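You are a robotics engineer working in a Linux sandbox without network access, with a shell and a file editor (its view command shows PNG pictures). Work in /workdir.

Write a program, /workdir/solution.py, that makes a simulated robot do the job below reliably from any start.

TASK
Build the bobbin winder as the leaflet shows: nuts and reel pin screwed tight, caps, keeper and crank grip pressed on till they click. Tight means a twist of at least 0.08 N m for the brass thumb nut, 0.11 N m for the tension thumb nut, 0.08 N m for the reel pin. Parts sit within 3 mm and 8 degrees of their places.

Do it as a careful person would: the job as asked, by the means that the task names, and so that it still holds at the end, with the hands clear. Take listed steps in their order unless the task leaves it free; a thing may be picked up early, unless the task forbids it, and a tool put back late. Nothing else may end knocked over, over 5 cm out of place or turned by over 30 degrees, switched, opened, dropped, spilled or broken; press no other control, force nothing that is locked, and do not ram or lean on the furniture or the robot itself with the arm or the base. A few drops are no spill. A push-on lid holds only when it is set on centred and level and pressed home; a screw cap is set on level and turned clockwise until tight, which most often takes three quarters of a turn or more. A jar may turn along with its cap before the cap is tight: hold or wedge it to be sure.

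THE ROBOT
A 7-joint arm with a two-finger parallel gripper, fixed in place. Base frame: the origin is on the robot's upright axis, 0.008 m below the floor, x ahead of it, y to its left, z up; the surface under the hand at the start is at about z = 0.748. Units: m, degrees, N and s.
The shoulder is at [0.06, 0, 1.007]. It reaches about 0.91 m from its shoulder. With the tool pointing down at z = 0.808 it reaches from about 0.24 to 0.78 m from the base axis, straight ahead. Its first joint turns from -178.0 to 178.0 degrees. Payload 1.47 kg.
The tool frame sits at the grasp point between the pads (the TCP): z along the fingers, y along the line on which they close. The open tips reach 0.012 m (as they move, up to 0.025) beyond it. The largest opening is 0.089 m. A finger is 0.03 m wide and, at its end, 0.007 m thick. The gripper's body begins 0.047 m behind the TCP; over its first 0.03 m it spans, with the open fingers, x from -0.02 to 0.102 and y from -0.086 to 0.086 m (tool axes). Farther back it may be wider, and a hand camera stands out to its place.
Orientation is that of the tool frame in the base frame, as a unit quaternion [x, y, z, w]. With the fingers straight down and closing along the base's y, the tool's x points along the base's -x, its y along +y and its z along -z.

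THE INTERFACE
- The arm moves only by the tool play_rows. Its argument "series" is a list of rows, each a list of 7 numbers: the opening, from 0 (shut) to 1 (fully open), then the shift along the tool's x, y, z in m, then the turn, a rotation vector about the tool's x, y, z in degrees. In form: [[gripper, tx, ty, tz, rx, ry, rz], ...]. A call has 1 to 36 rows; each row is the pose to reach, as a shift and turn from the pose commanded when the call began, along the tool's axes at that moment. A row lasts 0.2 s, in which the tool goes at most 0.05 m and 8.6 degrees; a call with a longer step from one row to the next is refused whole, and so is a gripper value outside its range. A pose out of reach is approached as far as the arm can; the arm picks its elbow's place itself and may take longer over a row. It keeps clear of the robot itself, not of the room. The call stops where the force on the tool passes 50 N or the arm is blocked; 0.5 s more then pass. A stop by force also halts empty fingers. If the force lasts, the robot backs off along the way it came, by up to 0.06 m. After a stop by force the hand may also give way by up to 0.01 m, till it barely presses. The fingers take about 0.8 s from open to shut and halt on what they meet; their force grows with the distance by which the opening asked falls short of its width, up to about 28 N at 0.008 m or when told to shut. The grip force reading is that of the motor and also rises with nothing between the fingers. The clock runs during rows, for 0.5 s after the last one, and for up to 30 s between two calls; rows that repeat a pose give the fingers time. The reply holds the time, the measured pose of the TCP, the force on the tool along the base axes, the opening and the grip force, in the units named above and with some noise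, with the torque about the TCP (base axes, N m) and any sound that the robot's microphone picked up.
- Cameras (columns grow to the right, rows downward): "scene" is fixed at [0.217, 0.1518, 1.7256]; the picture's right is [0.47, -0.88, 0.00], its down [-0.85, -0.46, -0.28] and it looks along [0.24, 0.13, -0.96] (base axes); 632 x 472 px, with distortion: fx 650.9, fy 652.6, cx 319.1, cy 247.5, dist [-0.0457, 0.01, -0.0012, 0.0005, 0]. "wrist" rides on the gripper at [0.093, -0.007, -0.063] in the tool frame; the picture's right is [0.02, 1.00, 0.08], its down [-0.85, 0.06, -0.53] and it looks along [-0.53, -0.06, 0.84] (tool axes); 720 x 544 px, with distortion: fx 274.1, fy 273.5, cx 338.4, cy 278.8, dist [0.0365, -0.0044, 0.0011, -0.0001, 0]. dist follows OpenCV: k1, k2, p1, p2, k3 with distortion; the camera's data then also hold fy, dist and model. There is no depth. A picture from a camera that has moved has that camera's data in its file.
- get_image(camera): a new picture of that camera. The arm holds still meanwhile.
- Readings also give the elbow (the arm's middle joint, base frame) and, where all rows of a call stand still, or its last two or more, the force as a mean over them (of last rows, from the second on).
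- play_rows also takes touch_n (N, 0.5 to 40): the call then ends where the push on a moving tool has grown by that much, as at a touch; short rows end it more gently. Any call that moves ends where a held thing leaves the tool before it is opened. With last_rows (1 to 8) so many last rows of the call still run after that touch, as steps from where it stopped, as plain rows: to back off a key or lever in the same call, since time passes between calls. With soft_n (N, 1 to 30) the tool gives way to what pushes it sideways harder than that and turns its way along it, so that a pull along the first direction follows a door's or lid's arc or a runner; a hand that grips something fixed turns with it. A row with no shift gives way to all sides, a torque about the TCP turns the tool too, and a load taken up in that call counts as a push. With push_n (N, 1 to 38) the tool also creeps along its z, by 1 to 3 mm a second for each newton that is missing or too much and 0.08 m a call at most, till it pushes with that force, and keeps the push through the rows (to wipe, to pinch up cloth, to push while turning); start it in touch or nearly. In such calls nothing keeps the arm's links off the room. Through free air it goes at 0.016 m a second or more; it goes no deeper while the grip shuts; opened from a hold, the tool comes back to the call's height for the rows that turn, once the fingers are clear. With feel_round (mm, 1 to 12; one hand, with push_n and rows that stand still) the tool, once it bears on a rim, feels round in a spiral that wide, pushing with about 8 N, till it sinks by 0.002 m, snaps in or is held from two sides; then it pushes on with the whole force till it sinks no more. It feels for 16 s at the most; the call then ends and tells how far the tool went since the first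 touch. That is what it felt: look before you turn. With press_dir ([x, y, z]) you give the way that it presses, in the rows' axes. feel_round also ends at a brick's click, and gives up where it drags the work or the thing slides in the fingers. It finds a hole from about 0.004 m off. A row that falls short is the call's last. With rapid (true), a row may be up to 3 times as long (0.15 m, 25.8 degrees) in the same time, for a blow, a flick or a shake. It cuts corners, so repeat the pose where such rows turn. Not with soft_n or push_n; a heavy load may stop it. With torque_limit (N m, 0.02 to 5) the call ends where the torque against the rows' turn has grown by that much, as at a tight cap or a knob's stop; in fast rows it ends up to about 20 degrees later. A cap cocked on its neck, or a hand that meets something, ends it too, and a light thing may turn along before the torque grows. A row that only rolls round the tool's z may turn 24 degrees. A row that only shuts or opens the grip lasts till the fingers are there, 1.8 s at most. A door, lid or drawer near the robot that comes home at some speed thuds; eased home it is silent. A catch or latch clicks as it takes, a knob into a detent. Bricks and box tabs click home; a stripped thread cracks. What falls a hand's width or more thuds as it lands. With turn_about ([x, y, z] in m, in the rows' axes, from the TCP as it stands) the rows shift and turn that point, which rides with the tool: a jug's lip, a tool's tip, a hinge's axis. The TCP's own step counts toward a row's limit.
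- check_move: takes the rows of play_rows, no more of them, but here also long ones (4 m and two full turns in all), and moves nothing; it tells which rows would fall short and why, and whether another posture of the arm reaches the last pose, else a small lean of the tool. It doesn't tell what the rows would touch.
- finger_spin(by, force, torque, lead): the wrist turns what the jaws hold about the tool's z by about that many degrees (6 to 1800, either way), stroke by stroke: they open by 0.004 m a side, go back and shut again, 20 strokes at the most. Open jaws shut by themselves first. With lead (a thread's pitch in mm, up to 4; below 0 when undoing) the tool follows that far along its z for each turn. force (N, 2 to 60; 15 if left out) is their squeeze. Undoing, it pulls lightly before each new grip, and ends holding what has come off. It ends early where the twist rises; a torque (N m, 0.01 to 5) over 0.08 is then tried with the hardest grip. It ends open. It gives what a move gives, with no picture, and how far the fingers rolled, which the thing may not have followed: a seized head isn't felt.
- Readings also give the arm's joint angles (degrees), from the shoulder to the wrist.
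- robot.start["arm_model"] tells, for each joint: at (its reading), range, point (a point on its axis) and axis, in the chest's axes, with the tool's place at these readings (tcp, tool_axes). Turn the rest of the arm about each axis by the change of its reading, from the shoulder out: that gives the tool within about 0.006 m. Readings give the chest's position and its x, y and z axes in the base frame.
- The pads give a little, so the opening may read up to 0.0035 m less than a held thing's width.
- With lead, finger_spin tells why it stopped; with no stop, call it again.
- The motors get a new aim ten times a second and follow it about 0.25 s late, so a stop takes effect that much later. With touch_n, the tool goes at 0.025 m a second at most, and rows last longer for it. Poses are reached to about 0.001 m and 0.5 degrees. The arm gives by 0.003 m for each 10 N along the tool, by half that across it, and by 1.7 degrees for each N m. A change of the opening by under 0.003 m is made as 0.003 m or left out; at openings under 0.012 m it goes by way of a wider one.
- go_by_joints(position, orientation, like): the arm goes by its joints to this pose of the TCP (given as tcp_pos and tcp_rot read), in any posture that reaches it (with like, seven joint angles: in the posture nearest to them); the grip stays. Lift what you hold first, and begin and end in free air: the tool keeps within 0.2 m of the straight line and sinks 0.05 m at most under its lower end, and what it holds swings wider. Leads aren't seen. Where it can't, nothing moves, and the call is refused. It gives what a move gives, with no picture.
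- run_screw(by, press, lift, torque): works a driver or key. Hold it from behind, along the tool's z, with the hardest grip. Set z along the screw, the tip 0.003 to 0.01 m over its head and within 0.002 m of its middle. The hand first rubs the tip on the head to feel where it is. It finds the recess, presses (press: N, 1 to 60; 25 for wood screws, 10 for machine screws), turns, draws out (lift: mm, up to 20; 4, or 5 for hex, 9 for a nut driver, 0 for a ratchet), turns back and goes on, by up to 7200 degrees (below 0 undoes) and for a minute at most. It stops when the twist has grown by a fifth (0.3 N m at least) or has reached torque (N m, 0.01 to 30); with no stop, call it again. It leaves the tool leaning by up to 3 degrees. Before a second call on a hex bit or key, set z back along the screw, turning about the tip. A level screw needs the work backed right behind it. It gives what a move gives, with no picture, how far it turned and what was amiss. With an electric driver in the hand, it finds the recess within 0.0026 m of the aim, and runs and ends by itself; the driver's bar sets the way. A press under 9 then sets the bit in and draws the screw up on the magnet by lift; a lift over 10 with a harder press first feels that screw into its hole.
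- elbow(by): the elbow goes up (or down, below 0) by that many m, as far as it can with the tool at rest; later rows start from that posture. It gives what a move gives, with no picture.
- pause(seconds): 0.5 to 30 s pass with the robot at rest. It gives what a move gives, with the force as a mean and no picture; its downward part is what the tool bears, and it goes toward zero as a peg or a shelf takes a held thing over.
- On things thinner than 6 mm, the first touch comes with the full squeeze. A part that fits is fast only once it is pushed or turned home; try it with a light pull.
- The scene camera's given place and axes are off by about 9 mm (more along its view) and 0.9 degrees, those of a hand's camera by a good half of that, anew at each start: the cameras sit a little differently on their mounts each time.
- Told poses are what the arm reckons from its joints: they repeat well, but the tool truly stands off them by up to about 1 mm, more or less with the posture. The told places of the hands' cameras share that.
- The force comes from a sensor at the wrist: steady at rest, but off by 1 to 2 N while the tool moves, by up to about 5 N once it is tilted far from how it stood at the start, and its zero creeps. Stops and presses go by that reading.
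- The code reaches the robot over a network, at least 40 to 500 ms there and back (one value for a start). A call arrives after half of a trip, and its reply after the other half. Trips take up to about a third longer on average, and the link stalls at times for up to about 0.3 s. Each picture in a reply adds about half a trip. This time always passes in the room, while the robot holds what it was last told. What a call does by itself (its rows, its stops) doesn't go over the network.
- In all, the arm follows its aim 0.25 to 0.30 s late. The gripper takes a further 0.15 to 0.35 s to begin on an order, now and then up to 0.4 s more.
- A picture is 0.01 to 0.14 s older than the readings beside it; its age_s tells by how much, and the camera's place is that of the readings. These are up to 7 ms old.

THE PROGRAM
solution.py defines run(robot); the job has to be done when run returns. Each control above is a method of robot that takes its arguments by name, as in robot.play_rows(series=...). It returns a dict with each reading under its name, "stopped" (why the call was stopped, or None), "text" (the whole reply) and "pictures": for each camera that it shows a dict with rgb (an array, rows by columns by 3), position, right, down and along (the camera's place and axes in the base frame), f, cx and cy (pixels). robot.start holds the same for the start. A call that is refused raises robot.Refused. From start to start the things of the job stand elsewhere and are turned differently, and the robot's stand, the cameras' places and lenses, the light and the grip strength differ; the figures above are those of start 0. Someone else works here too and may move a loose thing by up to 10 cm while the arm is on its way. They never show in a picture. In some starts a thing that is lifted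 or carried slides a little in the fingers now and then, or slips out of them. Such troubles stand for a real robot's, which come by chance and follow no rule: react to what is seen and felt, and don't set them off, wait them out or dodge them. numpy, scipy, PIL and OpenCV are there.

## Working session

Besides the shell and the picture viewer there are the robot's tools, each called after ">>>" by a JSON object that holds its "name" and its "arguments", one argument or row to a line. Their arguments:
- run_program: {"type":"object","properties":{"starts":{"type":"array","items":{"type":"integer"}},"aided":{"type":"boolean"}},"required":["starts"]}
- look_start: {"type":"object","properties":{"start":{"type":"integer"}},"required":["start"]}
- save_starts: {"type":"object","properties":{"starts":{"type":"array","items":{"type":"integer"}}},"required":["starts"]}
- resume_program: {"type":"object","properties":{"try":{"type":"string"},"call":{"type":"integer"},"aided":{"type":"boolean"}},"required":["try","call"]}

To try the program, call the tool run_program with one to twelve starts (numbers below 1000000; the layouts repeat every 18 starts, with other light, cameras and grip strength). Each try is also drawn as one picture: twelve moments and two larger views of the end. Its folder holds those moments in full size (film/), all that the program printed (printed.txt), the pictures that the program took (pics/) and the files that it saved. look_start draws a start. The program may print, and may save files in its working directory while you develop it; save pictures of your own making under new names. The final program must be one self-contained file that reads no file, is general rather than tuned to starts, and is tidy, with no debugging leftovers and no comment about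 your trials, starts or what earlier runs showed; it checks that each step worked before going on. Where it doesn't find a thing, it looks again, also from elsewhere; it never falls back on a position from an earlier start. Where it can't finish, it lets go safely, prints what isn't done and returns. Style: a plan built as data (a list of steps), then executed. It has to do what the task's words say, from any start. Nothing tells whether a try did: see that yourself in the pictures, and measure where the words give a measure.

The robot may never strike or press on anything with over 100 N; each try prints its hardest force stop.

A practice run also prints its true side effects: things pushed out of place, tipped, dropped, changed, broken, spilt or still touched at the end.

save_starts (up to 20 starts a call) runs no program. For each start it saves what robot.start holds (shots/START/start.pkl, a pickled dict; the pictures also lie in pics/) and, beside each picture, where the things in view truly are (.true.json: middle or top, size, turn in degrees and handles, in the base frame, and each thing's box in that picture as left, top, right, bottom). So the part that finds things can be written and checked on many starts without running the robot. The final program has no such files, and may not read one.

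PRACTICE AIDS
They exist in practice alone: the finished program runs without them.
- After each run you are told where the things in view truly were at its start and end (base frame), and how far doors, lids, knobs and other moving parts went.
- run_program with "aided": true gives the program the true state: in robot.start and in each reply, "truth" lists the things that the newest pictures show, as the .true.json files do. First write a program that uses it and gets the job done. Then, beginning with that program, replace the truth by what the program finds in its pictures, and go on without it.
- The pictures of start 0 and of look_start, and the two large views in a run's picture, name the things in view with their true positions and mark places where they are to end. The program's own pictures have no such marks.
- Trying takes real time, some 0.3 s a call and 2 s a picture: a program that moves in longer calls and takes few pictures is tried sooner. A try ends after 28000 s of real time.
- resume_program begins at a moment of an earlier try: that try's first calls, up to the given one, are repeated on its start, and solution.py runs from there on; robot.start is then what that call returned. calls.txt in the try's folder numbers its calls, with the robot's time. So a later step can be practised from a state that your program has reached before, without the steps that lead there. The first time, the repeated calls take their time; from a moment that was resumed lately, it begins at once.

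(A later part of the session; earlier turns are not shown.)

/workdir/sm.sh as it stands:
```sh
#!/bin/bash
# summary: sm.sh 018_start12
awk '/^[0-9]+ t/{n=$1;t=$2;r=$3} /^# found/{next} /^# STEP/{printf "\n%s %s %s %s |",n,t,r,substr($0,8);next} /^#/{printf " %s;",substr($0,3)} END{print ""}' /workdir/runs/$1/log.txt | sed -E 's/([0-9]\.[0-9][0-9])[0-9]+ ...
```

```bash
cd /workdir && cat src/g_find.py
```

```text
# Bounds on hue (degrees), saturation, and brightness against the paper's: nothing fits outside the outer two of four.
ANY = (-999, -998, 998, 999)
FINISHES = {
    "white": (ANY, (-1, 0, 0.16, 0.32), (0.35, 0.65, 8, 9)),
    "steel": (ANY, (-1, 0, 0.14, 0.30), (0.25, 0.42, 8, 9)),
    "grey": (ANY, (-1, 0, 0.20, 0.45), ANY),
    "black": (ANY, (-1, 0, 0.24, 0.42), (-1, 0, 0.45, 0.70)),
    "bore": (ANY, ANY, (-1, 0, 0.35, 0.75)),
    "brass": ((29, 37, 48, 56), (0.45, 0.62, 8, 9), ANY),
    "orange": ((0, 6, 16, 22), (0.40, 0.55, 8, 9), ANY),
    "red": ((-18, -10, 8, 16), (0.40, 0.55, 8, 9), ANY),
    "green": ((125, 142, 165, 180), (0.10, 0.25, 8, 9), ANY),
    "blue": ((195, 205, 225, 238), (0.30, 0.50, 8, 9), ANY),
    "purple": ((240, 255, 290, 310), (0.05, 0.18, 8, 9), ANY),
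    "timber": ((8, 18, 45, 55), (0.15, 0.28, 8, 9), ANY),
    "wood": ((14, 21, 35, 42), (0.26, 0.37, 0.64, 0.76), (0.18, 0.32, 8, 9)),
    "solid wood": ((14, 21, 35, 42), (0.20, 0.32, 0.64, 0.76), (0.15, 0.28, 8, 9)),
}
# The outline by which a part is spotted, as (radius, height, finish): when upright, and when it lies on its side.
OUTLINES = {
    "spacer collar": ((7, 7.9, "white"), (6, 4, "white")),
    "spindle pulley": ((8.9, 11.8, "brass"), (7.5, 6, "brass")),
    "idler wheel": ((18, 8, "orange"), (18, 5, "orange")),
    "hand wheel": ((29.4, 10, "green"), (29.4, 5, "green")),
    "idler cap": ((6.8, 11, "red"), (6.5, 6, "red")),
    "brass thumb nut": ((8.9, 10.7, "brass"), (7, 5.4, "brass")),
    "crank grip": ((6.8, 24, "wood"), (7, 12.8, "wood")),
    "bobbin": ((10.2, 11.7, "steel"), (7, 5.8, "purple")),
    "bobbin keeper": ((6.3, 12, "white"), (6.5, 6.5, "white")),
    "tension disc": ((12, 1.5, "steel"), (12, 1.5, "steel")),
    "tension spring": ((6.3, 11.8, "steel"), (6, 5.9, "steel")),
    "tension thumb nut": ((10.95, 11, "black"), (8, 5.5, "black")),
    "reel pin": ((7.9, 16.4, "steel"), (3, 46.4, "steel")),
    "felt washer": ((13.9, 3.9, "red"), (13.9, 2, "red")),
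    "thread reel": ((16, 46.8, "white"), (15, 23.4, "purple")),
    "reel cap": ((9.8, 11, "blue"), (8, 6, "blue")),
    "pin holder": ((9.3, 7.5, "wood"), (8, 4, "wood")),
}
# The lengths of the parts that look like rods when they lie.
RODS = {"crank grip": 25.7, "reel pin": 60, "thread reel": 46.8}
SMOOTH_CAPS = ("idler cap", "bobbin keeper", "reel cap")
CAPS = SMOOTH_CAPS + ("crank grip",)
EITHER_WAY_UP = ("spacer collar", "brass thumb nut", "bobbin", "tension disc", "tension spring", "tension thumb nut",
                 "felt washer", "thread reel")
BOARD = 5.5
COILS = 4.85
HOLDERS = {"tension disc": (13.0,), "felt washer": (13.0,), "reel pin": ()}
Sighting = namedtuple("Sighting", "score body")


def in_hsv(colours):
    hsv = cv2.cvtColor(np.reshape(colours, (-1, 1, 3)).astype(np.float32), cv2.COLOR_RGB2HSV).reshape(np.shape(colours))
    hsv[..., 0] = (hsv[..., 0] + 40) % 360 - 40
    return hsv


def likeness(hsv, finish):
    match = np.ones(hsv.shape[:-1], np.float32)
    for channel, bounds in enumerate(FINISHES[finish]):
        if bounds is not ANY:
            match *= np.interp(hsv[..., channel], bounds, (0, 1, 1, 0))
    return match


def best_views(views, point, count=4):
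    fineness = np.array([view.fineness(point[None])[0] for view in views])
    return [views[k] for k in np.argsort(-fineness)[:count] if fineness[k] > 0.35 * fineness.max()]


def edge_agreement(view, points, tangents, shifts):
    """How well the picture's edges run along these, in their weakest quarters above all."""
    pixels, normals = view.across(points, tangents)
    x, y = normals.T
    xx, xy, yy = np.moveaxis(view.slopes(points + shifts[:, None]), -1, 0)
    along = ((x * x - y * y) * (xx - yy) + 4 * x * y * xy) / (xx + yy + 0.12)
    spread = np.linalg.svd(pixels - pixels.mean(0), full_matrices=False)[0]
    quarter = np.round(bearing(spread.T) / 90) % 4
    return np.exp(np.mean([np.log(np.maximum(along[:, quarter == k].mean(1), 0.03)) for k in set(quarter)], 0))


def coil_agreement(view, spring, shifts):
    """How plainly the shading of a spring that is seen from its side comes and goes with its coils."""
    along, angles = np.linspace(0, 1, 24)[:, None], np.arange(-45, 46, 15)
    spokes = np.array([level(angle) for angle in angles]) @ spring.seen_from(view.eye)[0].T
    points = spring.foot + spring.radius * spokes + spring.height * along[..., None] * spring.axis
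    shade = np.log(view.sample(view.project(points + shifts[:, None, None])).sum(-1) + 30)
    shade -= ndimage.gaussian_filter1d(shade, 2.5, axis=1)
    wave = np.exp(2j * np.pi * (COILS * along - angles / 360))
    return ramp(np.abs((shade * wave).mean((1, 2))) / (shade.std((1, 2)) + 0.02), 0.08, 0.45)


def colour_agreement(view, body, shifts):
    points, faces = body.faces(view.eye)
    finishes = np.array(body.shape.finishes)[faces]
    if body.name == "reel pin" and body.tilt > 45:
        finishes = np.where(finishes == "chrome", "steel", "chrome")
    told = view.sees(points) & (finishes != "chrome")
    if not told.any():
        return np.zeros(len(shifts))
    hsv = in_hsv(view.sample(view.project(points[told] + shifts[:, None])) / view.white)
    hsv[:, ~np.isin(finishes[told], ("black", "bore")), 2] /= view.shade
    matches = [likeness(hsv[:, finishes[told] == finish], finish) for finish in set(finishes[told])]
    match = np.average([m.mean(1) for m in matches], 0, [np.sqrt(m.shape[1]) for m in matches])
    if body.name in SMOOTH_CAPS and body.axis @ unit(view.eye - body.middle) > 0.5:
        axes = body.seen_from(view.eye)[0]
        crown = body.foot + body.height * body.axis + 2 * MM * np.array([level(a) for a in range(0, 360, 45)]) @ axes.T
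        rough = view.slopes(crown + shifts[:, None]) @ [1, 0, 1]
        match *= (0.4 / (rough + 0.4)).mean(1)
    return match


def agreement(views, body, shifts=np.zeros((1, 3))):
    """For each shift of a body, how well its edges and its colours agree with the pictures, from 0 to 1."""
    edge, colour, total = np.zeros(len(shifts)), np.zeros(len(shifts)), 1e-6
    for view in views:
        points, tangents = body.edges(view.eye)
        seen = view.sees(points)
        if seen.sum() >= 8:
            weight = seen.mean() ** 2
            if body.name == "tension spring" and 60 < body.tilt < 120:
                edge += weight * coil_agreement(view, body, shifts)
            else:
                edge += weight * edge_agreement(view, points[seen], tangents[seen], shifts)
            colour += weight * colour_agreement(view, body, shifts)
            total += weight
    return edge * colour / total ** 2


class Plan:
    """A region as seen from straight above, blended from all views, in focus at any chosen height."""

    def __init__(self, views, middle, heading, half_sizes, allowed, ground):
        self.views, self.allowed, self.ground, self.layers = views, allowed, ground, {}
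        self.coarse = Chart(middle, heading, half_sizes, 8 * MM)
        self.size = tuple(8 * n for n in self.coarse.shape[::-1])

    def point(self, index):
        return self.coarse.point((np.asarray(index) - 3.5) / 8)

    def gap_under(self, body):
        """How far a body would float over the ground or be sunk in it, if the edges of boards and plate lie in its favour."""
        points = body.hull()
        return np.clip(0, *((points[:, 2] - self.ground(points, margin)).min() for margin in (4 * MM, -5 * MM)))

    def relief(self, body):
        """From 0 to 1, how clearly the views differ on the ground that a body would hide in some of them."""
        views, points = best_views(self.views, body.middle), body.middle + lattice(*[np.arange(-24, 25, 1.5)] * 2, [0])
        points[:, 2] = self.ground(points)
        seen = sum(view.sees(points) for view in views) == len(views)
        hidden = sum(body.hides(view.eye, points) for view in views)
        never, at_times = seen & (hidden == 0), seen & (hidden > 0) & (hidden < len(views))
        if not (np.any(never) and np.any(at_times)):
            return 0.3
        shades = np.log(np.array([view.from_above(points)[0] for view in views]) + 10)
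        spread = np.linalg.norm(np.ptp(shades - shades[:, never].mean(1, keepdims=True), axis=0), axis=-1)
        return ramp(np.median(spread[at_times]) - 1.5 * np.median(spread[never]), 0.0, 0.2)

    def blend(self, height):
        points, colours, total = self.coarse.points + height * MM * UP, 0.0, 1e-9
        for view in self.views:
            weight = cv2.erode(view.fineness(points).astype(np.float32), np.ones((3, 3))) ** 4
            weight, pixels = (cv2.resize(m, self.size) for m in (weight, view.project(points).astype(np.float32)))
            colours = colours + weight[..., None] * cv2.remap(view.rgb, pixels, None, cv2.INTER_LINEAR)
            total = total + weight[..., None]
        return colours / total

    def layer(self, height):
        """Colours, and the strength and direction of edges, at that height (mm)."""
        height = 2 * round(height / 2)
        if height not in self.layers:
            colours = self.blend(height)
            xx, xy, yy = np.moveaxis(slopes_of(colours), -1, 0)
            edges = np.stack([xx - yy, 2 * xy]) / (xx + yy + 0.06)
            self.layers[height] = in_hsv(colours / self.views[0].white).astype(np.float16), edges.astype(np.float16)
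        return [stored.astype(np.float32) for stored in self.layers[height]]

    def discs(self, radius, height, finish):
        """How much each place looks like the middle of a disc of that radius (mm), height and finish."""
        hsv, edges = self.layer(height)
        y, x = np.indices((2 * int(radius) + 5,) * 2) - int(radius) - 2.0
        r, angle = np.hypot(x, y), np.arctan2(y, x)
        rim, face = ramp(np.abs(r - radius), 1.2, 0), 1.0 * (r < radius - 0.3) * (r > 0.72 * radius)
        roundness = sum(cv2.filter2D(edge, -1, rim * wave(2 * angle) / rim.sum()) for edge, wave in zip(edges, (np.cos, np.sin)))
        return np.maximum(roundness, 0) * cv2.filter2D(likeness(hsv, finish), -1, face / face.sum())

    def blots(self, radius, height, finish):
        """How much each place looks like the middle of a blot of about that radius (mm), at that height and of that finish."""
        match = likeness(self.layer(height)[0], finish)
        return cv2.GaussianBlur(match, (0, 0), 0.5 * radius) - 1.2 * cv2.GaussianBlur(match, (0, 0), 1.2 * radius)

    def rods(self, length, radius, height, finish):
        """How much each place looks like the middle of a lying rod of that size (mm), height and finish."""
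        hsv, edges = self.layer(height)
        y, x = np.indices((int(length) // 2 * 2 + 11,) * 2) - int(length) // 2 - 5.0
        best = 0.0
        for angle in np.radians(np.arange(0, 180, 260 / length)):
            across, along = x * np.cos(angle) + y * np.sin(angle), y * np.cos(angle) - x * np.sin(angle)
            aligned = edges[0] * float(np.cos(2 * angle)) + edges[1] * float(np.sin(2 * angle))
            sides = [ramp(np.abs(sign * across - radius), 1.4, 0) * (np.abs(along) < 0.4 * length) for sign in (-1, 1)]
            ends = [-ramp(np.abs(sign * along - length / 2), 2.2, 0) * (np.abs(across) < 0.6 * radius) for sign in (-1, 1)]
            found = [np.maximum(cv2.filter2D(aligned, -1, line / np.abs(line).sum()), 0.02) for line in sides + ends]
            best = np.maximum(best, found[0] * found[1] * np.sqrt(found[2] * found[3]))
        return np.cbrt(best) * cv2.blur(likeness(hsv, finish), (int(1.5 * radius),) * 2)

    @cached_property
    def mat(self):
        """A mask of the blue mat, on which the parts of another job lie."""
        blue = (likeness(self.layer(2)[0], "blue") > 0.3).astype(np.uint8)
        outlines = cv2.findContours(blue, cv2.RETR_EXTERNAL, cv2.CHAIN_APPROX_SIMPLE)[0]
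        patches = [np.int32(cv2.boxPoints(cv2.minAreaRect(outline))) for outline in outlines if cv2.contourArea(outline) > 1500]
        return cv2.drawContours(0 * blue, patches, -1, 1, cv2.FILLED)

    def peaks(self, pattern, radius, heights, finish):
        """The places that look most like a pattern (discs, blots or rods) at any of the heights, the best first."""
        best = np.max([pattern(radius, height, finish) for height in heights], 0) * (1 - 0.7 * self.mat)
        spots = np.argwhere((best == cv2.dilate(best, np.ones((11, 11)))) & (best > 0.015))
        places = self.point(spots[np.argsort(-best[tuple(spots.T)])])
        return places[self.allowed(places)]


class Board(namedtuple("Board", "middle heading half_sizes")):
    def beyond(self, points):
        """How far points lie outside the board, as seen from above."""
        return (np.abs((points - self.middle) @ turn(UP, self.heading))[..., :2] - self.half_sizes).max(-1)


def find_boards(plan):
    """The two boards, told by their grain, which runs across the table's, and then by their edges."""
    colours = plan.blend(BOARD)
    xx, _, yy = np.moveaxis(cv2.blur(slopes_of(cv2.GaussianBlur(colours, (0, 0), 1.2)), (7, 7)), -1, 0)
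    grain = ((xx - yy) / (xx + yy + 1e-4) + 1) * likeness(in_hsv(colours / plan.views[0].white), "timber")
    image = np.dstack([np.sqrt(colours + 10), 0.6 * grain])
    fill, boards = cv2.blur(grain, (125, 290), borderType=cv2.BORDER_CONSTANT), []
    for _ in range(2):
        middle, fits = np.array(np.unravel_index(fill.argmax(), fill.shape)), []
        fill[:, max(middle[1] - 200, 0):middle[1] + 200] = -9
        offsets = np.moveaxis(np.mgrid[-190:191, -95:96], 0, -1)
        for yaw in np.arange(-12, 12.1, 0.5):
            index = (middle + offsets @ turn(UP, yaw)[:2, :2].T)[..., ::-1].astype(np.float32)
            patch = cv2.remap(image, index, None, cv2.INTER_LINEAR)
            sides, score = [], 0.0
            for profile, sizes in ((np.median(patch[:, 45:-45], 1), (260, 325)), (np.median(patch[65:-65], 0), (112, 145))):
                step = np.sqrt(np.linalg.norm(ndimage.gaussian_filter1d(profile, 1.2, axis=0, order=1), axis=1))
                onset = np.clip(15 * ndimage.gaussian_filter1d(profile[:, 3], 8, order=1), -0.4, 0.4)
                pairs = np.tril(np.triu((step * onset)[:, None] - step * onset, sizes[0]), sizes[1])
                sides.append(np.array(np.unravel_index(pairs.argmax(), pairs.shape)) - len(step) // 2)
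                score += pairs.max() / sizes[0]
            centre = plan.point(middle + turn(UP, yaw)[:2, :2] @ np.mean(sides, 1))
            fits.append((score, Board(centre, bearing(plan.coarse.axes[:, 0]) + yaw, np.ptp(sides, axis=1) * MM / 2)))
        boards.append(max(fits, key=lambda fit: fit[0])[1])
    return boards


def lattice(*stations):
    return np.array(list(itertools.product(*stations)), float) * MM


def slide(views, body, shifts):
    """The best of these shifts of a body."""
    rates = agreement(views, body, shifts)
    return Sighting(rates.max(), body.posed(body.middle + shifts[rates.argmax()]))


def settle(views, body, turning=0.0):
    """Fits a roughly placed body to the pictures and rates it."""
    views = best_views(views, body.middle)
    across = np.linalg.svd(body.axis[None])[2][1:]
    body = fit_body(views, body, np.eye(3) * MM, turning * across if turning else ())
    return Sighting(agreement(views, body)[0], body)


def signs_of_hole(views, cap):
    """Above 0 if the pictures show a dark hole in a cap's foot, below 0 if they show none, and 0 if they don't show it."""
    total, weights = 0.0, 0.1
    for view in views:
        axes, eye = cap.seen_from(view.eye)
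        weight = (ramp(unit(eye)[2], -0.2, -0.7) * view.fineness(cap.foot[None])[0]) ** 2
        spots = cap.foot + lattice(np.linspace(-1.5, 1.5, 5), np.linspace(-1, 1, 5), [0]) @ axes.T
        left, middle, right = (view.from_above(spots + side * MM * axes[:, 1])[0].sum(1) + 10 for side in (-4, 0, 4))
        total, weights = total + weight * (0.65 - (middle / np.minimum(left, right)).min()), weights + weight
    return total / weights


def signs_of_seam(views, grip):
    """How much the crank grip's wood changes its shade where its hole ends inside."""
    changes = [0.0]
    for view in best_views(views, grip.middle):
        arc = np.array([level(angle) for angle in range(-50, 51, 10)]) @ grip.seen_from(view.eye)[0].T * grip.radius
        below, above = (np.log(view.from_above(grip.at(height) + arc)[0] + 10) for height in (14.3, 17.7))
        changes.append(np.linalg.norm(above - below, axis=1).mean())
    return np.mean(changes)


def hole_end_first(views, cap):
    """Turns a cap round unless its foot is the end with the hole."""
    lying_grip = cap.name == "crank grip" and 45 < cap.tilt < 135
    return max(cap, cap.flipped(), key=lambda way: signs_of_hole(views, way) + (lying_grip and signs_of_seam(views, way)))


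def spot_upright(plan, name, scale, count):
    radius, height, finish = OUTLINES[name][0]
    supports = scale * np.array((0, BOARD) + HOLDERS.get(name, ()))
    tries = []
    for place in plan.peaks(plan.discs, scale * radius, scale * height + np.r_[supports, scale * PLATE[2]], finish)[:count]:
        ground = (plan.ground(place) - place[2]) / MM
        shifts = lattice(np.arange(-4.5, 4.6, 1.5), np.arange(-4.5, 4.6, 1.5), [ground] if ground > 2 * BOARD else supports)
        tries.append(slide(best_views(plan.views, place), Body(name, place, UP, scale), shifts))
    return [settle(plan.views, body) for score, body in tries if score > 0.1]


def spot_fallen(plan, name, scale, places, tilts):
    """Looks at these places for a part that lies or leans."""
    height = OUTLINES[name][1][1]
    corners, sightings = SHAPES[name].corners - [0, height], []
    for place in places:
        views, tries = best_views(plan.views, place, 3), []
        grounds = (plan.ground(place + lattice((-8, 8), (-8, 8), [0])) - place[2]) / MM
        shifts = lattice(np.arange(-9, 9.1, 1.5), np.arange(-3, 3.1, 1.5), np.unique(np.linspace(min(grounds), max(grounds), 3)))
        for tilt, yaw in itertools.product(np.radians(tilts), range(0, 360, 5 if name == "reel pin" else 20)):
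            if yaw == 0 or np.sin(tilt) > 0.05:
                axis = np.cos(tilt) * UP + np.sin(tilt) * level(yaw)
                rest = (corners @ [np.sin(tilt), -np.cos(tilt)]).max()
                body = Body(name, place + scale * MM * (rest * UP - height * axis), axis, scale)
                tries.append(slide(views, body, shifts @ turn(UP, yaw).T))
        tries.sort(key=lambda sighting: -sighting.score)
        sightings += [settle(plan.views, body, 0.1 * (body.tilt < 179)) for _, body in tries[:4]]
    return [Sighting(score * (0.4 + 0.6 * ramp(abs(plan.gap_under(body)), 3.5 * MM, 2 * MM)), body) for score, body in sightings]


def share_out(sightings, wanted, least=0.15):
    """Gives each wanted name a place of its own, so that the sum of the scores is the highest."""
    places = []
    for sighting in sorted(sightings, key=lambda s: -s.score * np.sqrt(s.body.radius)):
        body = sighting.body
        place = next((p for p in places if apart(p[0].body.middle, body.middle) < 0.8 * (p[0].body.radius + body.radius)), None)
        if place:
            place.append(sighting)
        elif sighting.score > least:
            places.append([sighting])
    table = [[max((s for s in place if s.body.name == name), key=lambda s: s.score, default=Sighting(0.0, None))
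              for place in places] for name in wanted]
    scores = np.array([[s.score for s in row] for row in table]).reshape(len(wanted), len(places))
    return [table[i][j] for i, j in zip(*linear_sum_assignment(scores ** 2, maximize=True)) if scores[i, j] > least]
```

```bash
cd /workdir && cat src/j_bench.py; sed -n 135,247p src/d_shape.py
```

```text
ROUGH_TABLE = 0.748
# A height of the TCP over the table at which the fingers pass over every part.
HIGH = 0.125
# The score from which a sighting needs no second look.
SURE = 0.4
NUDGES = lattice(np.arange(-2, 2.1), np.arange(-2, 2.1), [0])
# Places to take pictures of, behind and left of the middle of the leaflet's lower edge.
SURVEY = [(-0.30, -0.24), (-0.17, -0.24), (-0.05, -0.24), (0.06, -0.28), (-0.05, -0.08), (-0.17, -0.08), (-0.30, -0.08),
          (-0.30, 0.08), (-0.17, 0.08), (-0.05, 0.08), (0.06, 0.26), (-0.05, 0.24), (-0.17, 0.24), (-0.30, 0.24)]
# The tilts at which parts come to rest, besides upright.
TILTS = {"crank grip": (90, 180), "idler cap": (45, 90, 180), "bobbin keeper": (45, 90, 180), "reel cap": (25, 90, 180),
         "hand wheel": (7, 15, 162), "idler wheel": (15, 90, 165, 180), "spindle pulley": (25, 90, 110), "reel pin": (90, 95, 101),
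         "tension disc": (20, 40), "felt washer": (20, 40), "thread reel": (15, 90)}
# Views of the base for calibrating the camera: heading against the base's bearing, pitch, outward shift and height.
CALIBRATION_VIEWS = [(-20, 0, -0.04, 0.22), (-75, 0, -0.03, 0.16), (-170, 0, -0.08, 0.17), (75, 0, -0.03, 0.16),
                     (20, 25, -0.04, 0.15), (20, -20, -0.03, 0.18)]


class Bench:
    """What is known of the table and the things on it, and the ways of finding out more."""

    def __init__(self, arm):
        self.arm, self.mount, self.white = arm, np.zeros(6), np.full(3, 160.0)
        self.base, self.stands, self.boards, self.pedestals = None, [], [], []
        self.loose, self.missing, self.built, self.views, self.in_vain = [], [], [], [], []

    def look(self):
        view = self.arm.picture(self.mount)
        view.white, view.screens = self.white, self.stands
        return view

    def assembly(self):
        """The posts, and the parts built onto them so far."""
        return [Body(name, self.base.place(local), UP, self.base.scale) for name, local in [*POSTS.items(), *self.built]]

    def ground(self, points, margin=MM):
        rise = PLATE[2] * (self.base.beyond(points) < margin)
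        for board in self.boards:
            rise = np.maximum(rise, BOARD * (board.beyond(points) < margin))
        return self.base.table + rise * MM * self.base.scale

    def space(self, ignored=None, added=()):
        points = [self.base.place(lattice(np.linspace(-110, 110, 38), np.linspace(-42, 42, 15), [-4]) / MM)]
        for body in [*self.assembly(), *self.loose, *self.pedestals, *added]:
            if body is not ignored:
                points.append(body.hull())
        for wheel in (body for body in self.loose if body.name == "hand wheel" and body is not ignored):
            points.append([wheel.at(26) + 0.8 * wheel.radius * level(angle) for angle in range(0, 360, 10)])
        return Space(self.arm, self.stands, self.base.table, self.ground, np.vstack(points))

    def swing_to(self, p, heading, pitch=0.0):
        """Goes by the joints to the nearest pose within reach; for use high above the table."""
        for inward, twist in itertools.product(np.arange(0, 0.2, 0.02), (0, -20, 20)):
            place, R = p - inward * np.sign(apart(p, 0) - 0.5) * level(bearing(p)), facing(heading + twist, pitch)
            q, margin = self.arm.chain.inverse(place, R)
            if margin[0] > 14:
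                return self.arm.call("go_by_joints", position=place.tolist(), like=q[0].tolist(),
                                     orientation=Rot.from_matrix(R).as_quat().tolist())

    def find_base(self):
        for toward in (0, 40, -40, 20, -20):
            self.swing_to(0.38 * level(toward) + 1.05 * UP, toward - 20)
            views = [self.look()]
            base = spot_base(views[0], 0.5 * level(toward) + (ROUGH_TABLE + 0.01) * UP, (0.45, 0.55), range(0, 180, 3), (0.92, 1, 1.08))
            if base is None:
                continue
            for heading, pitch, outward, height in CALIBRATION_VIEWS:
                ahead = bearing(base.top)
                self.swing_to(np.r_[base.top[:2], ROUGH_TABLE + height] + outward * level(ahead), ahead + heading, pitch)
                views.append(self.look())
            base, mount, agreeing = calibrate(views, base)
            leaflet = find_leaflet(views, base) if (agreeing > 50).sum() >= 5 else None
            if leaflet:
                break
        else:
            raise Trouble("the winder's base and its leaflet were not found")
        self.mount, self.white = mount, paper_colour(views, leaflet)
        self.stands += [leaflet] + find_neighbours(views, leaflet)
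        for view in views:
            view.white = self.white
        self.base = max((base, base._replace(yaw=base.yaw + 180)),
                        key=lambda way: sum(agreement(views[1:], way.post(name))[0] for name in POSTS))

    def feel_plate(self):
        """Touches the plate, and sets the heights that the camera gives by it."""
        self.arm.grip(0.012)
        space, spot = self.space(), self.base.place(BARE_PLATE[0])
        poses = [(spot + (tip_reach(self.arm.width) + 0.010) * UP, facing(heading)) for heading in range(0, 360, 10)]
        pose = space.pick_of(poses, finger_boxes(self.arm.width), least=0.005)
        if pose:
            self.arm.follow(space.route(pose, space.table + HIGH))
            self.arm.move(pose[0] - 0.018 * UP, pose[1], 0.003, touch_n=3)
            error = self.arm.tcp[2] - tip_reach(self.arm.width) - spot[2]
            if self.arm.stopped and abs(error) < 0.004:
                self.mount[2] -= error
                self.base = self.base._replace(top=self.base.top + error * UP)
                self.stands[:] = [stand._replace(foot=stand.foot + error * UP) for stand in self.stands]

    def view_of(self, target, distance, heading=None, slant=18):
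        """Takes a picture of a place, if the hand can get there; as far as may be, toward that heading and at that slant."""
        space, now = self.space(), heading_and_pitch(self.arm.tool)[0]
        options = np.array(list(itertools.product(range(0, 360, 15), (0, -20, -40, 20), (6, 18, 33), (0, 0.03, 0.06, 0.12))))
        toward, pitch, angle, further = options.T
        R = np.array([facing(*angles) for angles in options[:, :2]])
        sight = np.column_stack([-np.tan(np.radians(angle)), 0 * angle, 1 + 0 * angle]) * (distance + further[:, None])
        p = target - (R @ (sight + self.arm.camera)[..., None])[..., 0]
        q, fine = space.postures(p, R)
        fine &= p[:, 2] > space.table + (0.045 if self.boards else HIGH - 0.012)
        costs = (np.abs(wrap(toward - now)) / 200 if heading is None else np.abs(wrap(toward - heading)) / 25)
        costs += space.awkwardness(q, 1.0) + np.abs(pitch) / 15 + np.abs(angle + pitch - slant) / 30 + further / 0.04
        fingers = finger_boxes(self.arm.width)
        fingers[:3, 0, 1] *= -1  # Nothing may stand between the fingers either.
        roomy = (k for k in np.flatnonzero(fine)[np.argsort(costs[fine])] if space.clearance(p[[k]], R[[k]], fingers)[0] > 0.014)
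        for k in itertools.islice(roomy, 3):
            way = space.route((p[k], R[k]), space.table + HIGH - 0.012)
            if way:
                return [self.look()] if self.arm.play(self.arm.through(way)) else []
        return []

    def views_round(self, target, distance, headings):
        return [view for heading in headings for view in self.view_of(target, distance, heading, 33)]

    def survey(self):
        """Pictures of the whole table, from above the tallest of the parts."""
        return [view for deep, along in SURVEY for view in self.view_of(self.stands[0].place(deep, along), 0.18)]

    def follow_base(self, views):
        """Takes up small shifts of the base; tells whether it is still about where it was."""
        base, _, agreeing = fit_base([view.past(self.assembly()) for view in views], self.base, 3, (6, 3, 2))
        if agreeing.max(initial=0) < 35 or apart(base.top, self.base.top) > 0.005:
            return False
        self.base = base
        return True

    def find_base_again(self):
        for distance, half_size in ((0.20, 0.25), (0.30, 0.35)):
            for view in self.view_of(self.base.top, distance, self.base.yaw + 90) or self.view_of(self.base.top, distance):
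                base = spot_base(view, self.base.top, (half_size,) * 2, self.base.yaw + np.arange(-90, 90, 3), [self.base.scale])
                if base:
                    base = fit_base([view], base._replace(top=np.r_[base.top[:2], self.base.top[2]]), 3)[0]
                    self.base = max((base, base._replace(yaw=base.yaw + 180)), key=lambda way: sum(
                        agreement([view], Body(name, way.place(local), UP, way.scale))[0]
                        for name, local in [*POSTS.items(), *self.built]))
                    return
        raise Trouble("the base was not found again")

    def unclaimed(self, points):
        """Whether nothing that is known stands at these points."""
        return np.all([stand.distance(points) > 2 * MM for stand in self.stands]
                      + [apart(points, body.middle) > body.radius + MM for body in self.assembly() + self.loose], 0)

    def plan(self, middle, half_sizes):
        return Plan(self.views, np.r_[middle[:2], self.base.table], self.stands[0].heading, half_sizes, self.unclaimed, self.ground)

    def sightings(self, plan, names, count):
        """Places where these parts may be. One that isn't plainly standing somewhere is also sought in other poses."""
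        scale = self.base.scale
        sightings = [sighting for name in set(names) for sighting in spot_upright(plan, name, scale, count)]
        standing = [body for _, body in share_out(sightings, names, SURE)
                    if "wood" not in body.shape.finishes and not self.on_an_edge(body)]
        for name in set(names) - {"pin holder"}:
            if names.count(name) > sum(body.name == name for body in standing):
                radius, _, finish = OUTLINES[name][1]
                heights = scale * (min(radius, 15) + np.array([-3, 0, BOARD, PLATE[2]]))
                for pattern in (plan.discs, partial(plan.rods, scale * RODS[name]) if name in RODS else plan.blots):
                    places = [place for place in plan.peaks(pattern, scale * radius, heights, finish)
                              if all(apart(place, body.middle) > body.radius + 2 * MM for body in standing)]
                    sightings += spot_fallen(plan, name, scale, places[:(count + 1) // 2], TILTS.get(name, (20, 45, 90)))
        return [Sighting(score * (0.3 + 1.2 * plan.relief(body) if body.name == "crank grip" else 1), body) for score, body in sightings
                if score > SURE or sum(apart(body.middle, place) < 0.012 for place in self.in_vain) < 2]

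    def on_an_edge(self, body):
        return any(-3 * MM < raised.beyond(body.middle) < body.radius + MM for raised in [self.base, *self.boards])

    def take_stock(self, plan):
        """Finds the missing parts in a plan, with a closer look wherever there is doubt."""
        sightings, visited = self.sightings(plan, self.missing, 14 if len(self.missing) > 3 else 6), []
        for _ in range(12):
            found = share_out(sightings, self.missing)
            weakest = {name: min([s.score for s in found if s.body.name == name], default=0) for name in self.missing}
            rivals = [s for s in sightings if s.score > max(0.7 * weakest[s.body.name], 0.1)
                      and all(apart(s.body.middle, body.middle) > body.radius + 0.012 for _, body in found)]
            doubts = [s for s in found if s.score < SURE or s.body.tilt > 0 or self.on_an_edge(s.body)]
            doubts = [body for _, body in doubts + sorted(rivals, key=lambda s: -s.score)
                      if body.name != "pin holder" and all(apart(body.middle, place) > 0.015 for place in visited)]
            if not doubts:
                break
            place, way = doubts[0].middle, bearing(doubts[0].axis) if doubts[0].tilt > 60 else self.stands[0].heading + 90
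            self.loose, known = self.loose + [body for _, body in found], self.loose
            try:
                self.views += self.views_round(place, 0.11, (way, way + 180))
            finally:
                self.loose = known
            visited.append(place)
            names = {body.name for _, body in sightings if apart(body.middle, place) < 0.015}
            names |= {name for name, score in weakest.items() if score < SURE}
            sightings = [s for s in sightings if apart(s.body.middle, place) >= 0.015] + [
                s for name in names for s in self.sightings(self.plan(place, (0.05, 0.05)), [name], 3)
                if apart(s.body.middle, place) < 0.015]
        for _, body in share_out(sightings, self.missing, 0.2):
            self.missing.remove(body.name)
            self.loose.append(self.at_rest(body))
        self.missing = [name for name in self.missing if name != "pin holder"]

    def at_rest(self, body):
        """Tidies a sighting: which way up the part is, and just what it stands on."""
        if body.name in EITHER_WAY_UP and body.tilt > 90:
            body = body.flipped()
        if body.name in CAPS:
            body = hole_end_first(self.views, body)
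        if body.radius * np.radians(body.tilt) > 1.2 * MM:
            return body._replace(by_shaft=body.name == "reel pin")
        levels = self.base.table + MM * body.scale * np.array((0, BOARD, *HOLDERS.get(body.name, ())))
        if self.base.beyond(body.middle) < 0:
            levels = self.base.top[2:]
        foot = np.r_[body.middle[:2], levels[np.abs(levels - body.foot[2]).argmin()]]
        return fit_body(best_views(self.views, foot), body._replace(foot=foot, axis=UP), np.eye(3)[:2] * MM)

    def lose(self, body):
        self.missing += [other.name for other in self.loose if other is body]
        self.loose = [other for other in self.loose if other is not body]

    def search(self, near=None):
        """Takes new pictures, round a place or of the whole table, and sets right what is known of the loose parts."""
        if near is None:
            self.views, plan_area = self.survey(), (self.stands[0].place(-0.11, 0), (0.27, 0.40))
        else:
            near = np.r_[near[:2], self.base.table]
            places = [near + 0.06 * level(self.stands[0].heading + angle) for angle in (45, 135, 225, 315)]
            self.views, plan_area = [view for place in places for view in self.view_of(place, 0.18)], (near, (0.15, 0.15))
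        self.follow_base(self.views)
        for body in list(self.loose):
            views = best_views(self.views, body.middle)
            if len(views) > 1 and body.name != "pin holder" and slide(views, body, NUDGES).score < 0.12:
                self.lose(body)
        plan = self.plan(*plan_area)
        self.boards = self.boards or find_boards(plan)
        self.take_stock(plan)

    def crank_heading(self, views, wheel, name="crank pin"):
        """The way from the wheel's middle to its crank pin, or to the grip on it."""
        throws = CRANK_THROW * MM * wheel.scale * np.array([level(angle) for angle in range(0, 360, 2)]).reshape(-1, 9, 3)
        score, pin = max((slide(views, Body(name, wheel.at(10) + arc[4], UP, wheel.scale), arc - arc[4]) for arc in throws),
                         key=lambda sighting: sighting.score)
        if score < 0.07:
            raise Trouble(f"the {name} was not seen")
        way = bearing(pin.foot - wheel.foot)
        return bearing(fit_body(views, pin, [level(way + 90) * MM]).foot - wheel.foot)

    def free_spots(self, near, radius, pale):
        """Flat, open places on and between the boards, the handiest first. A pale part shows best on the winder's plate."""
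        ends, ahead = [board.middle for board in self.boards], level(self.stands[0].heading)
        spots = (np.linspace(*ends, 30)[:, None] + np.outer(np.linspace(-0.11, 0.11, 15), ahead)).reshape(-1, 3)
        room = np.min([self.base.beyond(spots), self.stands[0].distance(spots) - 0.02]
                      + [np.abs(board.beyond(spots)) + 0.004 for board in self.boards]
                      + [apart(spots, body.middle) - body.radius for body in self.loose + self.pedestals], 0) - radius
        spots[:, 2] = self.ground(spots)
        order = np.argsort(apart(spots, near) + 0.5 * np.abs(apart(spots, 0) - 0.5) + 0.3 * ramp(room, 0.04, 0.01))
        on_plate = [spot for spot in self.base.place(BARE_PLATE)
                    if pale and all(apart(spot, body.middle) > body.radius + 0.025 for body in self.loose)]
        spots = spots[order][room[order] > 0.015][:160]
        return on_plate + list(spots[::1 + len(spots) // 40])
         "tension disc": (12, -1.2, 2.5), "tension spring": (6.3, 2, 11.8), "tension thumb nut": (10.95, 2, 11),
         "reel pin": (7.9, 10.2, 16.4), "felt washer": (13.9, -1, 3.9), "thread reel": (16, 20, 46.8),
         "reel cap": (10, 2.5, 10.5), "shaft": (3, 52, 74)}


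class Body(namedtuple("Body", "name foot axis scale by_shaft", defaults=[False])):
    """A part at a place: the middle of its underside and the direction of its top."""

    @property
    def band(self):
        return BANDS["shaft" if self.by_shaft else self.name]

    @property
    def shape(self):
        return SHAPES[self.name]

    @property
    def radius(self):
        return self.shape.radius * MM * self.scale

    @property
    def height(self):
        return self.shape.height * MM * self.scale

    @property
    def middle(self):
        return self.foot + self.axis * self.height / 2

    @property
    def tilt(self):
        return np.degrees(np.arccos(np.clip(self.axis[2], -1, 1)))

    def posed(self, middle, axis=None):
        axis = self.axis if axis is None else unit(axis)
        return self._replace(foot=middle - axis * self.height / 2, axis=axis)

    def flipped(self):
        return self.posed(self.middle, -self.axis)

    def at(self, height):
        """The point on the axis at that nominal height."""
        return self.foot + self.axis * height * MM * self.scale

    def moved(self, p, R):
        return self._replace(foot=p + R @ self.foot, axis=R @ self.axis)

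    def within(self, p, R):
        return self._replace(foot=(self.foot - p) @ R, axis=self.axis @ R)

    def hull(self):
        return self.foot + MM * self.scale * self.shape.hull @ self.seen_from(self.foot + [1, 2, 3])[0].T

    def seen_from(self, eye):
        """The part's axes, turned toward the eye, and the eye in them in nominal mm."""
        side = unit(np.cross(self.axis, eye - self.foot + [1e-7, 2e-7, 0]))
        axes = np.column_stack([np.cross(side, self.axis), side, self.axis])
        return axes, (eye - self.foot) @ axes / (MM * self.scale)

    def hides(self, eye, points):
        axes, local_eye = self.seen_from(eye)
        local = np.reshape(points - self.foot, (-1, 3)) @ axes / (MM * self.scale)
        return ~self.shape.in_sight(local, local_eye).reshape(np.shape(points)[:-1])

    def edges(self, eye):
        axes, local_eye = self.seen_from(eye)
        points, tangents = self.shape.edges(local_eye)
        return self.foot + MM * self.scale * points @ axes.T, tangents @ axes.T

    def faces(self, eye):
        axes, local_eye = self.seen_from(eye)
        points, faces = self.shape.faces(local_eye)
        return self.foot + MM * self.scale * points @ axes.T, faces


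def trace_edges(view, body, reach):
    """The body's edge points that are in view, the directions across them, and how far off and how strong the edges are."""
    points, tangents = body.edges(view.eye)
    pixels, normals = view.across(points, tangents)
    shown = view.sees(points, 4)
    points, pixels, normals = points[shown], pixels[shown], normals[shown]
    offsets = np.arange(-reach - 1.5, reach + 1.51, 0.5)
    colours = np.sqrt(view.sample(pixels[:, None] + normals[:, None] * offsets[:, None]) + 10)
    slope = np.linalg.norm(colours[:, 4:] + colours[:, 3:-1] - colours[:, 1:-3] - colours[:, :-4], axis=2) / 3
    offsets = offsets[2:-2]
    crest = slope >= ndimage.maximum_filter1d(slope, 3, axis=1)
    chosen = (slope * crest * np.exp(-(offsets / reach) ** 2)).argmax(1)
    shift, strength = peaks_along(slope * (np.abs(np.arange(len(offsets)) - chosen[:, None]) <= 1), offsets)
    return points, normals, shift, strength


def fit_body(views, body, shifts, turns=(), reaches=(3, 2, 1.5)):
    """Shifts a body along, and turns it about, the given vectors till its edges lie on those in the pictures.

    A vector's length tells how far off the body may be that way."""
    shifts, turns = np.reshape(shifts, (-1, 3)), np.reshape(turns, (-1, 3))
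    total = np.zeros(len(shifts) + len(turns))
    for reach in reaches:
        rows, misses, weights = [np.zeros((0, len(total)))], [[]], [[]]
        for view in views:
            points, normals, miss, strength = trace_edges(view, body, reach)
            moves = np.concatenate([shifts[:, None] + 0 * points, np.cross(turns[:, None], points - body.middle)])
            rows.append(((view.project(points + 0.01 * moves) - view.project(points)) * normals).sum(-1).T / 0.01)
            misses.append(miss)
            weights.append(np.clip(strength / 0.8, 0, 1) ** 2)
        rows, misses, weights = np.vstack(rows), np.concatenate(misses), np.concatenate(weights)
        change = np.zeros(len(total))
        for _ in range(5):
            weighted = rows.T * weights / (1 + ((misses - rows @ change) / (0.35 * reach)) ** 2)
            change = np.linalg.solve(weighted @ rows + 2 * np.eye(len(total)), weighted @ misses - 2 * total)
        total += change
        body = body.posed(body.middle + change[:len(shifts)] @ shifts,
                          Rot.from_rotvec(change[len(shifts):] @ turns).apply(body.axis))
    return body
```

```bash
cd /workdir && for r in 1803 1847 1854 911; do ./sm.sh 025_start$r | tail -1 | cut -c1-1500; echo; done; cat tl.py look.py t46.py x_log.py
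```

```text
379 t781 r937 bobbin keeper | take [0. 0. 27.61] [-220. 0.]; seen .66 [-.66 -.47]; DROPPED bobbin keeper; TROUBLE the held thing left the tool; take [0. 0. 27.61] [-260. 0.]; seen .27 [-1.72 -.18]; TROUBLE the fingers did not close on the bobbin keeper; take [0. 0. 27.61] [-230. 0.]; seen .54 [.05 -.16]; inhand [0 0]; caught 8.63; caught 5.89; left -2.30; pressed [.86 .42 -4.76] [-.3 -.1 2.9]; TROUBLE the bobbin keeper did not click; onpost .03 .5; take [0. 0. 27.61] [-220. 0.]; seen .63 [-.55 -.17]; inhand [0 0]; caught 8.18; caught 6.71; left -1.88; pressed [.65 .58 -4.96] [-.4 0. 2.7]; TROUBLE the bobbin keeper did not click; onpost .03 -.5; TROUBLE the hand can't get at the bobbin keeper; onpost .03 .0; TROUBLE the hand can't get at the bobbin keeper; onpost .03 .0; TROUBLE the hand can't get at the bobbin keeper; onpost .03 .0; TROUBLE the hand can't get at the bobbin keeper; onpost .04 .0; TROUBLE the hand can't get at the bobbin keeper; onpost .04 .0; TROUBLE the hand can't get at the bobbin keeper;

524 t1034 r1204 bobbin keeper | take [0. 0. 27.6] [-180. 0.]; seen .26 [.02 -.29]; DROPPED bobbin keeper; TROUBLE the held thing left the tool; take [0. 0. 27.6] [-250. 0.]; seen .71 [-.03 -.01]; inhand [0 0]; caught 8.08; caught 6.23; caught 5.93; TROUBLE the bobbin keeper did not go onto its post; take [0. 0. 27.6] [-200. 0.]; seen .80 [.02 .01]; inhand [0 0]; caught 7.99; caught 6.42; caught 6.52; TROUBLE the bobbin keeper did not go onto its post; take [0. 0. 27.6] [-200. 0.]; seen .79 [-.4 .58]; inhand [0 0]; caught 7.99; caught 5.15; caught 5.05; left -2.49; pressed [.7 .43 -4.74] [-1.4 -.7 4.8]; TROUBLE the bobbin keeper did not click; onpost .04 -.5; take [12. -0. 27.6] [-160. 0.]; seen .31 [.87 .99]; inhand [0 0]; caught 8.66; caught 8.62; caught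 6.03; left .12; pressed [.46 .71 -4.64] [-1.9 0. 4.9]; TROUBLE the bobbin keeper did not click; onpost .05 -.5; TROUBLE the bobbin keeper was not found; onpost .05 -1.0; TROUBLE the bobbin keeper was not found; onpost .04 -.5; take [11.96 -0. 20.44] [43. 10.]; seen .13 [.12 -1.13]; TROUBLE the fingers met something on their way to the bobbin keeper; onpost .04 .0; take [.55 0. 30.54] [-136. -40.]; seen .56 [.01 .07]; TROUBLE the fingers met something on their way to the bobbin keeper; onpost .03 .0; TROUBLE the bobbin keeper was not found;

240 t516 r684 idler cap | take [0. 0. 27.65] [-70. 0.]; seen .67 [.02 -.12]; DROPPED idler cap; TROUBLE the held thing left the tool; take [0. 0. 27.65] [-230. 0.]; seen .41 [-.01 .47]; TROUBLE the fingers did not close on the idler cap; take [0. 0. 27.65] [-200. 0.]; seen .58 [-.41 .85]; inhand [0 0]; caught 8.56; left -.34; pressed [1.39 .41 -3.42] [2.7 -.6 46.5]; TROUBLE the idler cap did not click; onpost .03 -.5; TROUBLE the idler cap was not found; onpost .03 .0; TROUBLE the idler cap was not found; onpost .04 -.5; TROUBLE the idler cap was not found; onpost .04 -.5; TROUBLE the idler cap was not found; onpost .04 -.5; TROUBLE the idler cap was not found; onpost .04 .5; TROUBLE the idler cap was not found; onpost .04 -.5; TROUBLE the idler cap was not found;

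309 t734 r1023 idler cap | take [0. 0. 27.63] [-110. 0.]; seen .65 [.39 -.8]; DROPPED idler cap; TROUBLE the held thing left the tool; take [-14.26 0. 27.27] [-220. -20.]; seen .31 [-.27 .16]; inhand [0 0]; caught 7.79; left -.83; pressed [.76 .51 -3.34] [-1. .3 44.8]; TROUBLE the idler cap did not click; onpost .03 .0; left .00; pressed [-.57 .04 -3.54] [-5.1 .4 43.6]; TROUBLE the idler cap did not click; onpost .03 .0; TROUBLE the idler cap was not found; onpost .02 1.0; left .09; pressed [-.06 -.25 -3.54] [-3. -2.6 45.2]; TROUBLE the idler cap did not click; onpost .03 1.0; left .09; pressed [-.77 .21 -3.54] [-5.9 -.5 43.3]; TROUBLE the idler cap did not click; onpost .03 -.5; TROUBLE the idler cap was not found; onpost .03 .0; TROUBLE the idler cap was not found; onpost .03 .0; TROUBLE the idler cap was not found; onpost .03 .0; left .10; pressed [-.29 -.25 -3.44] [-4.7 -2.6 44.8]; TROUBLE the idler cap did not click;

"""tl.py RUN from to [every]: terse table of calls"""
import sys,re
a,b=int(sys.argv[2]),int(sys.argv[3]); pat=sys.argv[4] if len(sys.argv)>4 else ''; n=0
for l in open(f'/workdir/runs/{sys.argv[1]}/log.txt'):
    m=re.match(r"(\d+) ",l); n=int(m[1]) if m else n
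    if not a<=n<=b: continue
    m=re.match(r"(\d+) t\d+ r\d+ play_rows \{'series': \((\d+), \[(.*?)\]\)(.*?)\} \[(.*?)\] h(\S+) p(\S+) F \[(.*?)\] T \[(.*?)\] w (\S+)",l)
    if not m:
        if l[0]=='#': print(l.strip()[:110])
        continue
    if not re.search(pat,l): continue
    f=lambda s,k=1,d=0:' '.join('%.*f'%(d,float(x)*k) for x in s.split(','))
    r=m[3].split(','); st=re.search(r'stopped in row \d+: (.{28})',l); hd=re.search(r'heard: \w+',l)
    print(m[1],'x'+m[2],'d',f(','.join(r[1:4]),1e3,1),'rz%.0f'%float(r[6]),'@',f(m[5],1e3,1),'h'+m[6],'p'+m[7],'F',f(m[8]),'Tz'+m[9].split(',')[2],'w%.1f'%(float(m[10])*1e3),st[1] if st else '',hd[0] if hd else '')
"""look.py name:run:start:x,y,z:from:to ... -> crops of a place"""
from dev import *
ims=[]
for a in sys.argv[1:]:
    name,n,st,c,n0,n1=a.split(':'); r=Run(int(n),st); S=r.d['shots']; c=np.array(eval(c))*MM
    ks=[k for k,s in enumerate(S) if int(n0)<=s['n']<=int(n1)]
    print(a,[(t['centre'],t['yaw'],t['tilt']) for k in ks for t in S[k]['truth'] or [] if t['name']==name][-1:],[(np.round(b.middle*1e3).tolist(),round(b.tilt),round(bearing(b.axis))) for b in r.loose if b.name==name])
    b=Body('hand wheel',c,UP,1).posed(c); vs=nearest([r.view(k) for k in ks[-40:]],c,6)
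    ims+=[label(crop(v,b,300,False,float(os.environ.get('Z',1.7))),name+st) for v in (vs[0],vs[-1])]
save('a',grid(ims,4))
"""t46.py name run start step x,y,z n0:n1:area ..."""
from dev import *
name,n,st,step,c,*sets=sys.argv[1:]; r=Run(int(n),st); w=r.d['states'][int(step)]; c=np.array(eval(c))*MM; S=r.d['shots']
for s in sets:
    n0,n1,area=map(int,s.split(':')); t=time.time()
    b=Bench(None); b.base,b.stands=Base(*w['base']),[Stand(*x) for x in w['stands']]; b.boards=[Board(*x) for x in w['boards']]; b.built=w['built']; b.loose=[Body(*t) for t in w['loose'] if t[0]!=name]
    b.views=[r.view(k) for k,x in enumerate(S) if n0<=x['n']<=n1]; plan=b.plan(b.on_table(-.11,0),(.27,.4)) if area else b.plan(c,(.15,.15))
    G=sorted(b.sightings(plan,[name],6),key=lambda s:-s.score)
    f=lambda G:[(round(float(s),2),np.round((B.middle-c)*1e3).tolist(),round(B.tilt),round(bearing(B.axis)),'rel%.1f gap%.1f'%(plan.relief(B),plan.gap_under(B)*1e3)) for s,B in G[:2]]
    print(len(b.views),'%.0fs'%(time.time()-t),f([s for s in G if apart(s.body.middle,c)<.012]),'FALSE',f([s for s in G if apart(s.body.middle,c)>.012]))

import pickle, time
np.set_printoptions(precision=2,suppress=True,linewidth=200)
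class Spy:
    """dev only: logs calls"""
    def __init__(s,robot): s.r=robot; s.start=robot.start; s.Refused=robot.Refused; s.o=robot.start; s.shots=[]; s.t0=time.time(); s.n=0; s.log=open('log.txt','w'); s.truth=robot.start.get('truth')
    def __getattr__(s,name):
        def f(**k):
            s.n+=1
            o=getattr(s.r,name)(**k)
            if name=='get_image':
                pic=dict(o['pictures'][k['camera']]); pic['rgb']=cv2.imencode('.png',np.asarray(pic['rgb'],np.uint8))[1]
                s.shots.append(dict(n=s.n,pic=pic,cam=k['camera'],truth=o.get('truth'),o={k:v for k,v in s.o.items() if k in('tcp_pos','tcp_rot','gripper_width')})); s.truth=o.get('truth')
                print(s.n,'PIC',len(s.shots)-1,file=s.log)
            else:
                s.o=o
                extra=[l for l in o['text'].split('\n') if l.split(':')[0] not in s.start or l.startswith('stopped')]; extra=[l.replace('the arm took longer over some rows, to go no faster than its joints allow','') for l in extra]
                print(s.n,'t%.0f r%.0f'%(o['time_s'],time.time()-s.t0),name,{a:(b if a!='series' else (len(b),np.round(b[-1],4).tolist())) for a,b in k.items() if a not in('like','orientation','position')},o['tcp_pos'],'h%.0f p%.0f'%heading_and_pitch(Rot.from_quat(o['tcp_rot']).as_matrix()),'F',o['ft_force'],'T',o['wrist_torque'],'w',o['gripper_width'],o['grip_force'],*extra,file=s.log)
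            return o
        return f
    def say(s,*a):
        print('#',*a,file=s.log); s.log.flush()
        if a[0]=='TROUBLE' and not isinstance(a[1],Trouble):
            import traceback; traceback.print_exc(file=s.log)
    def dump(s,**k): s.log.flush(); pickle.dump(dict(shots=s.shots,**k),open('shots.pkl','wb'))
def state(b): return dict(mount=b.mount,white=b.white,base=b.base and tuple(b.base),stands=[tuple(s) for s in b.stands],loose=[tuple(s) for s in b.loose],fitted=[tuple(s) for s in b.assembly()],boards=[tuple(s) for s in b.boards],built=b.built,pedestals=[tuple(s) for s in b.pedestals],missing=b.missing)
```

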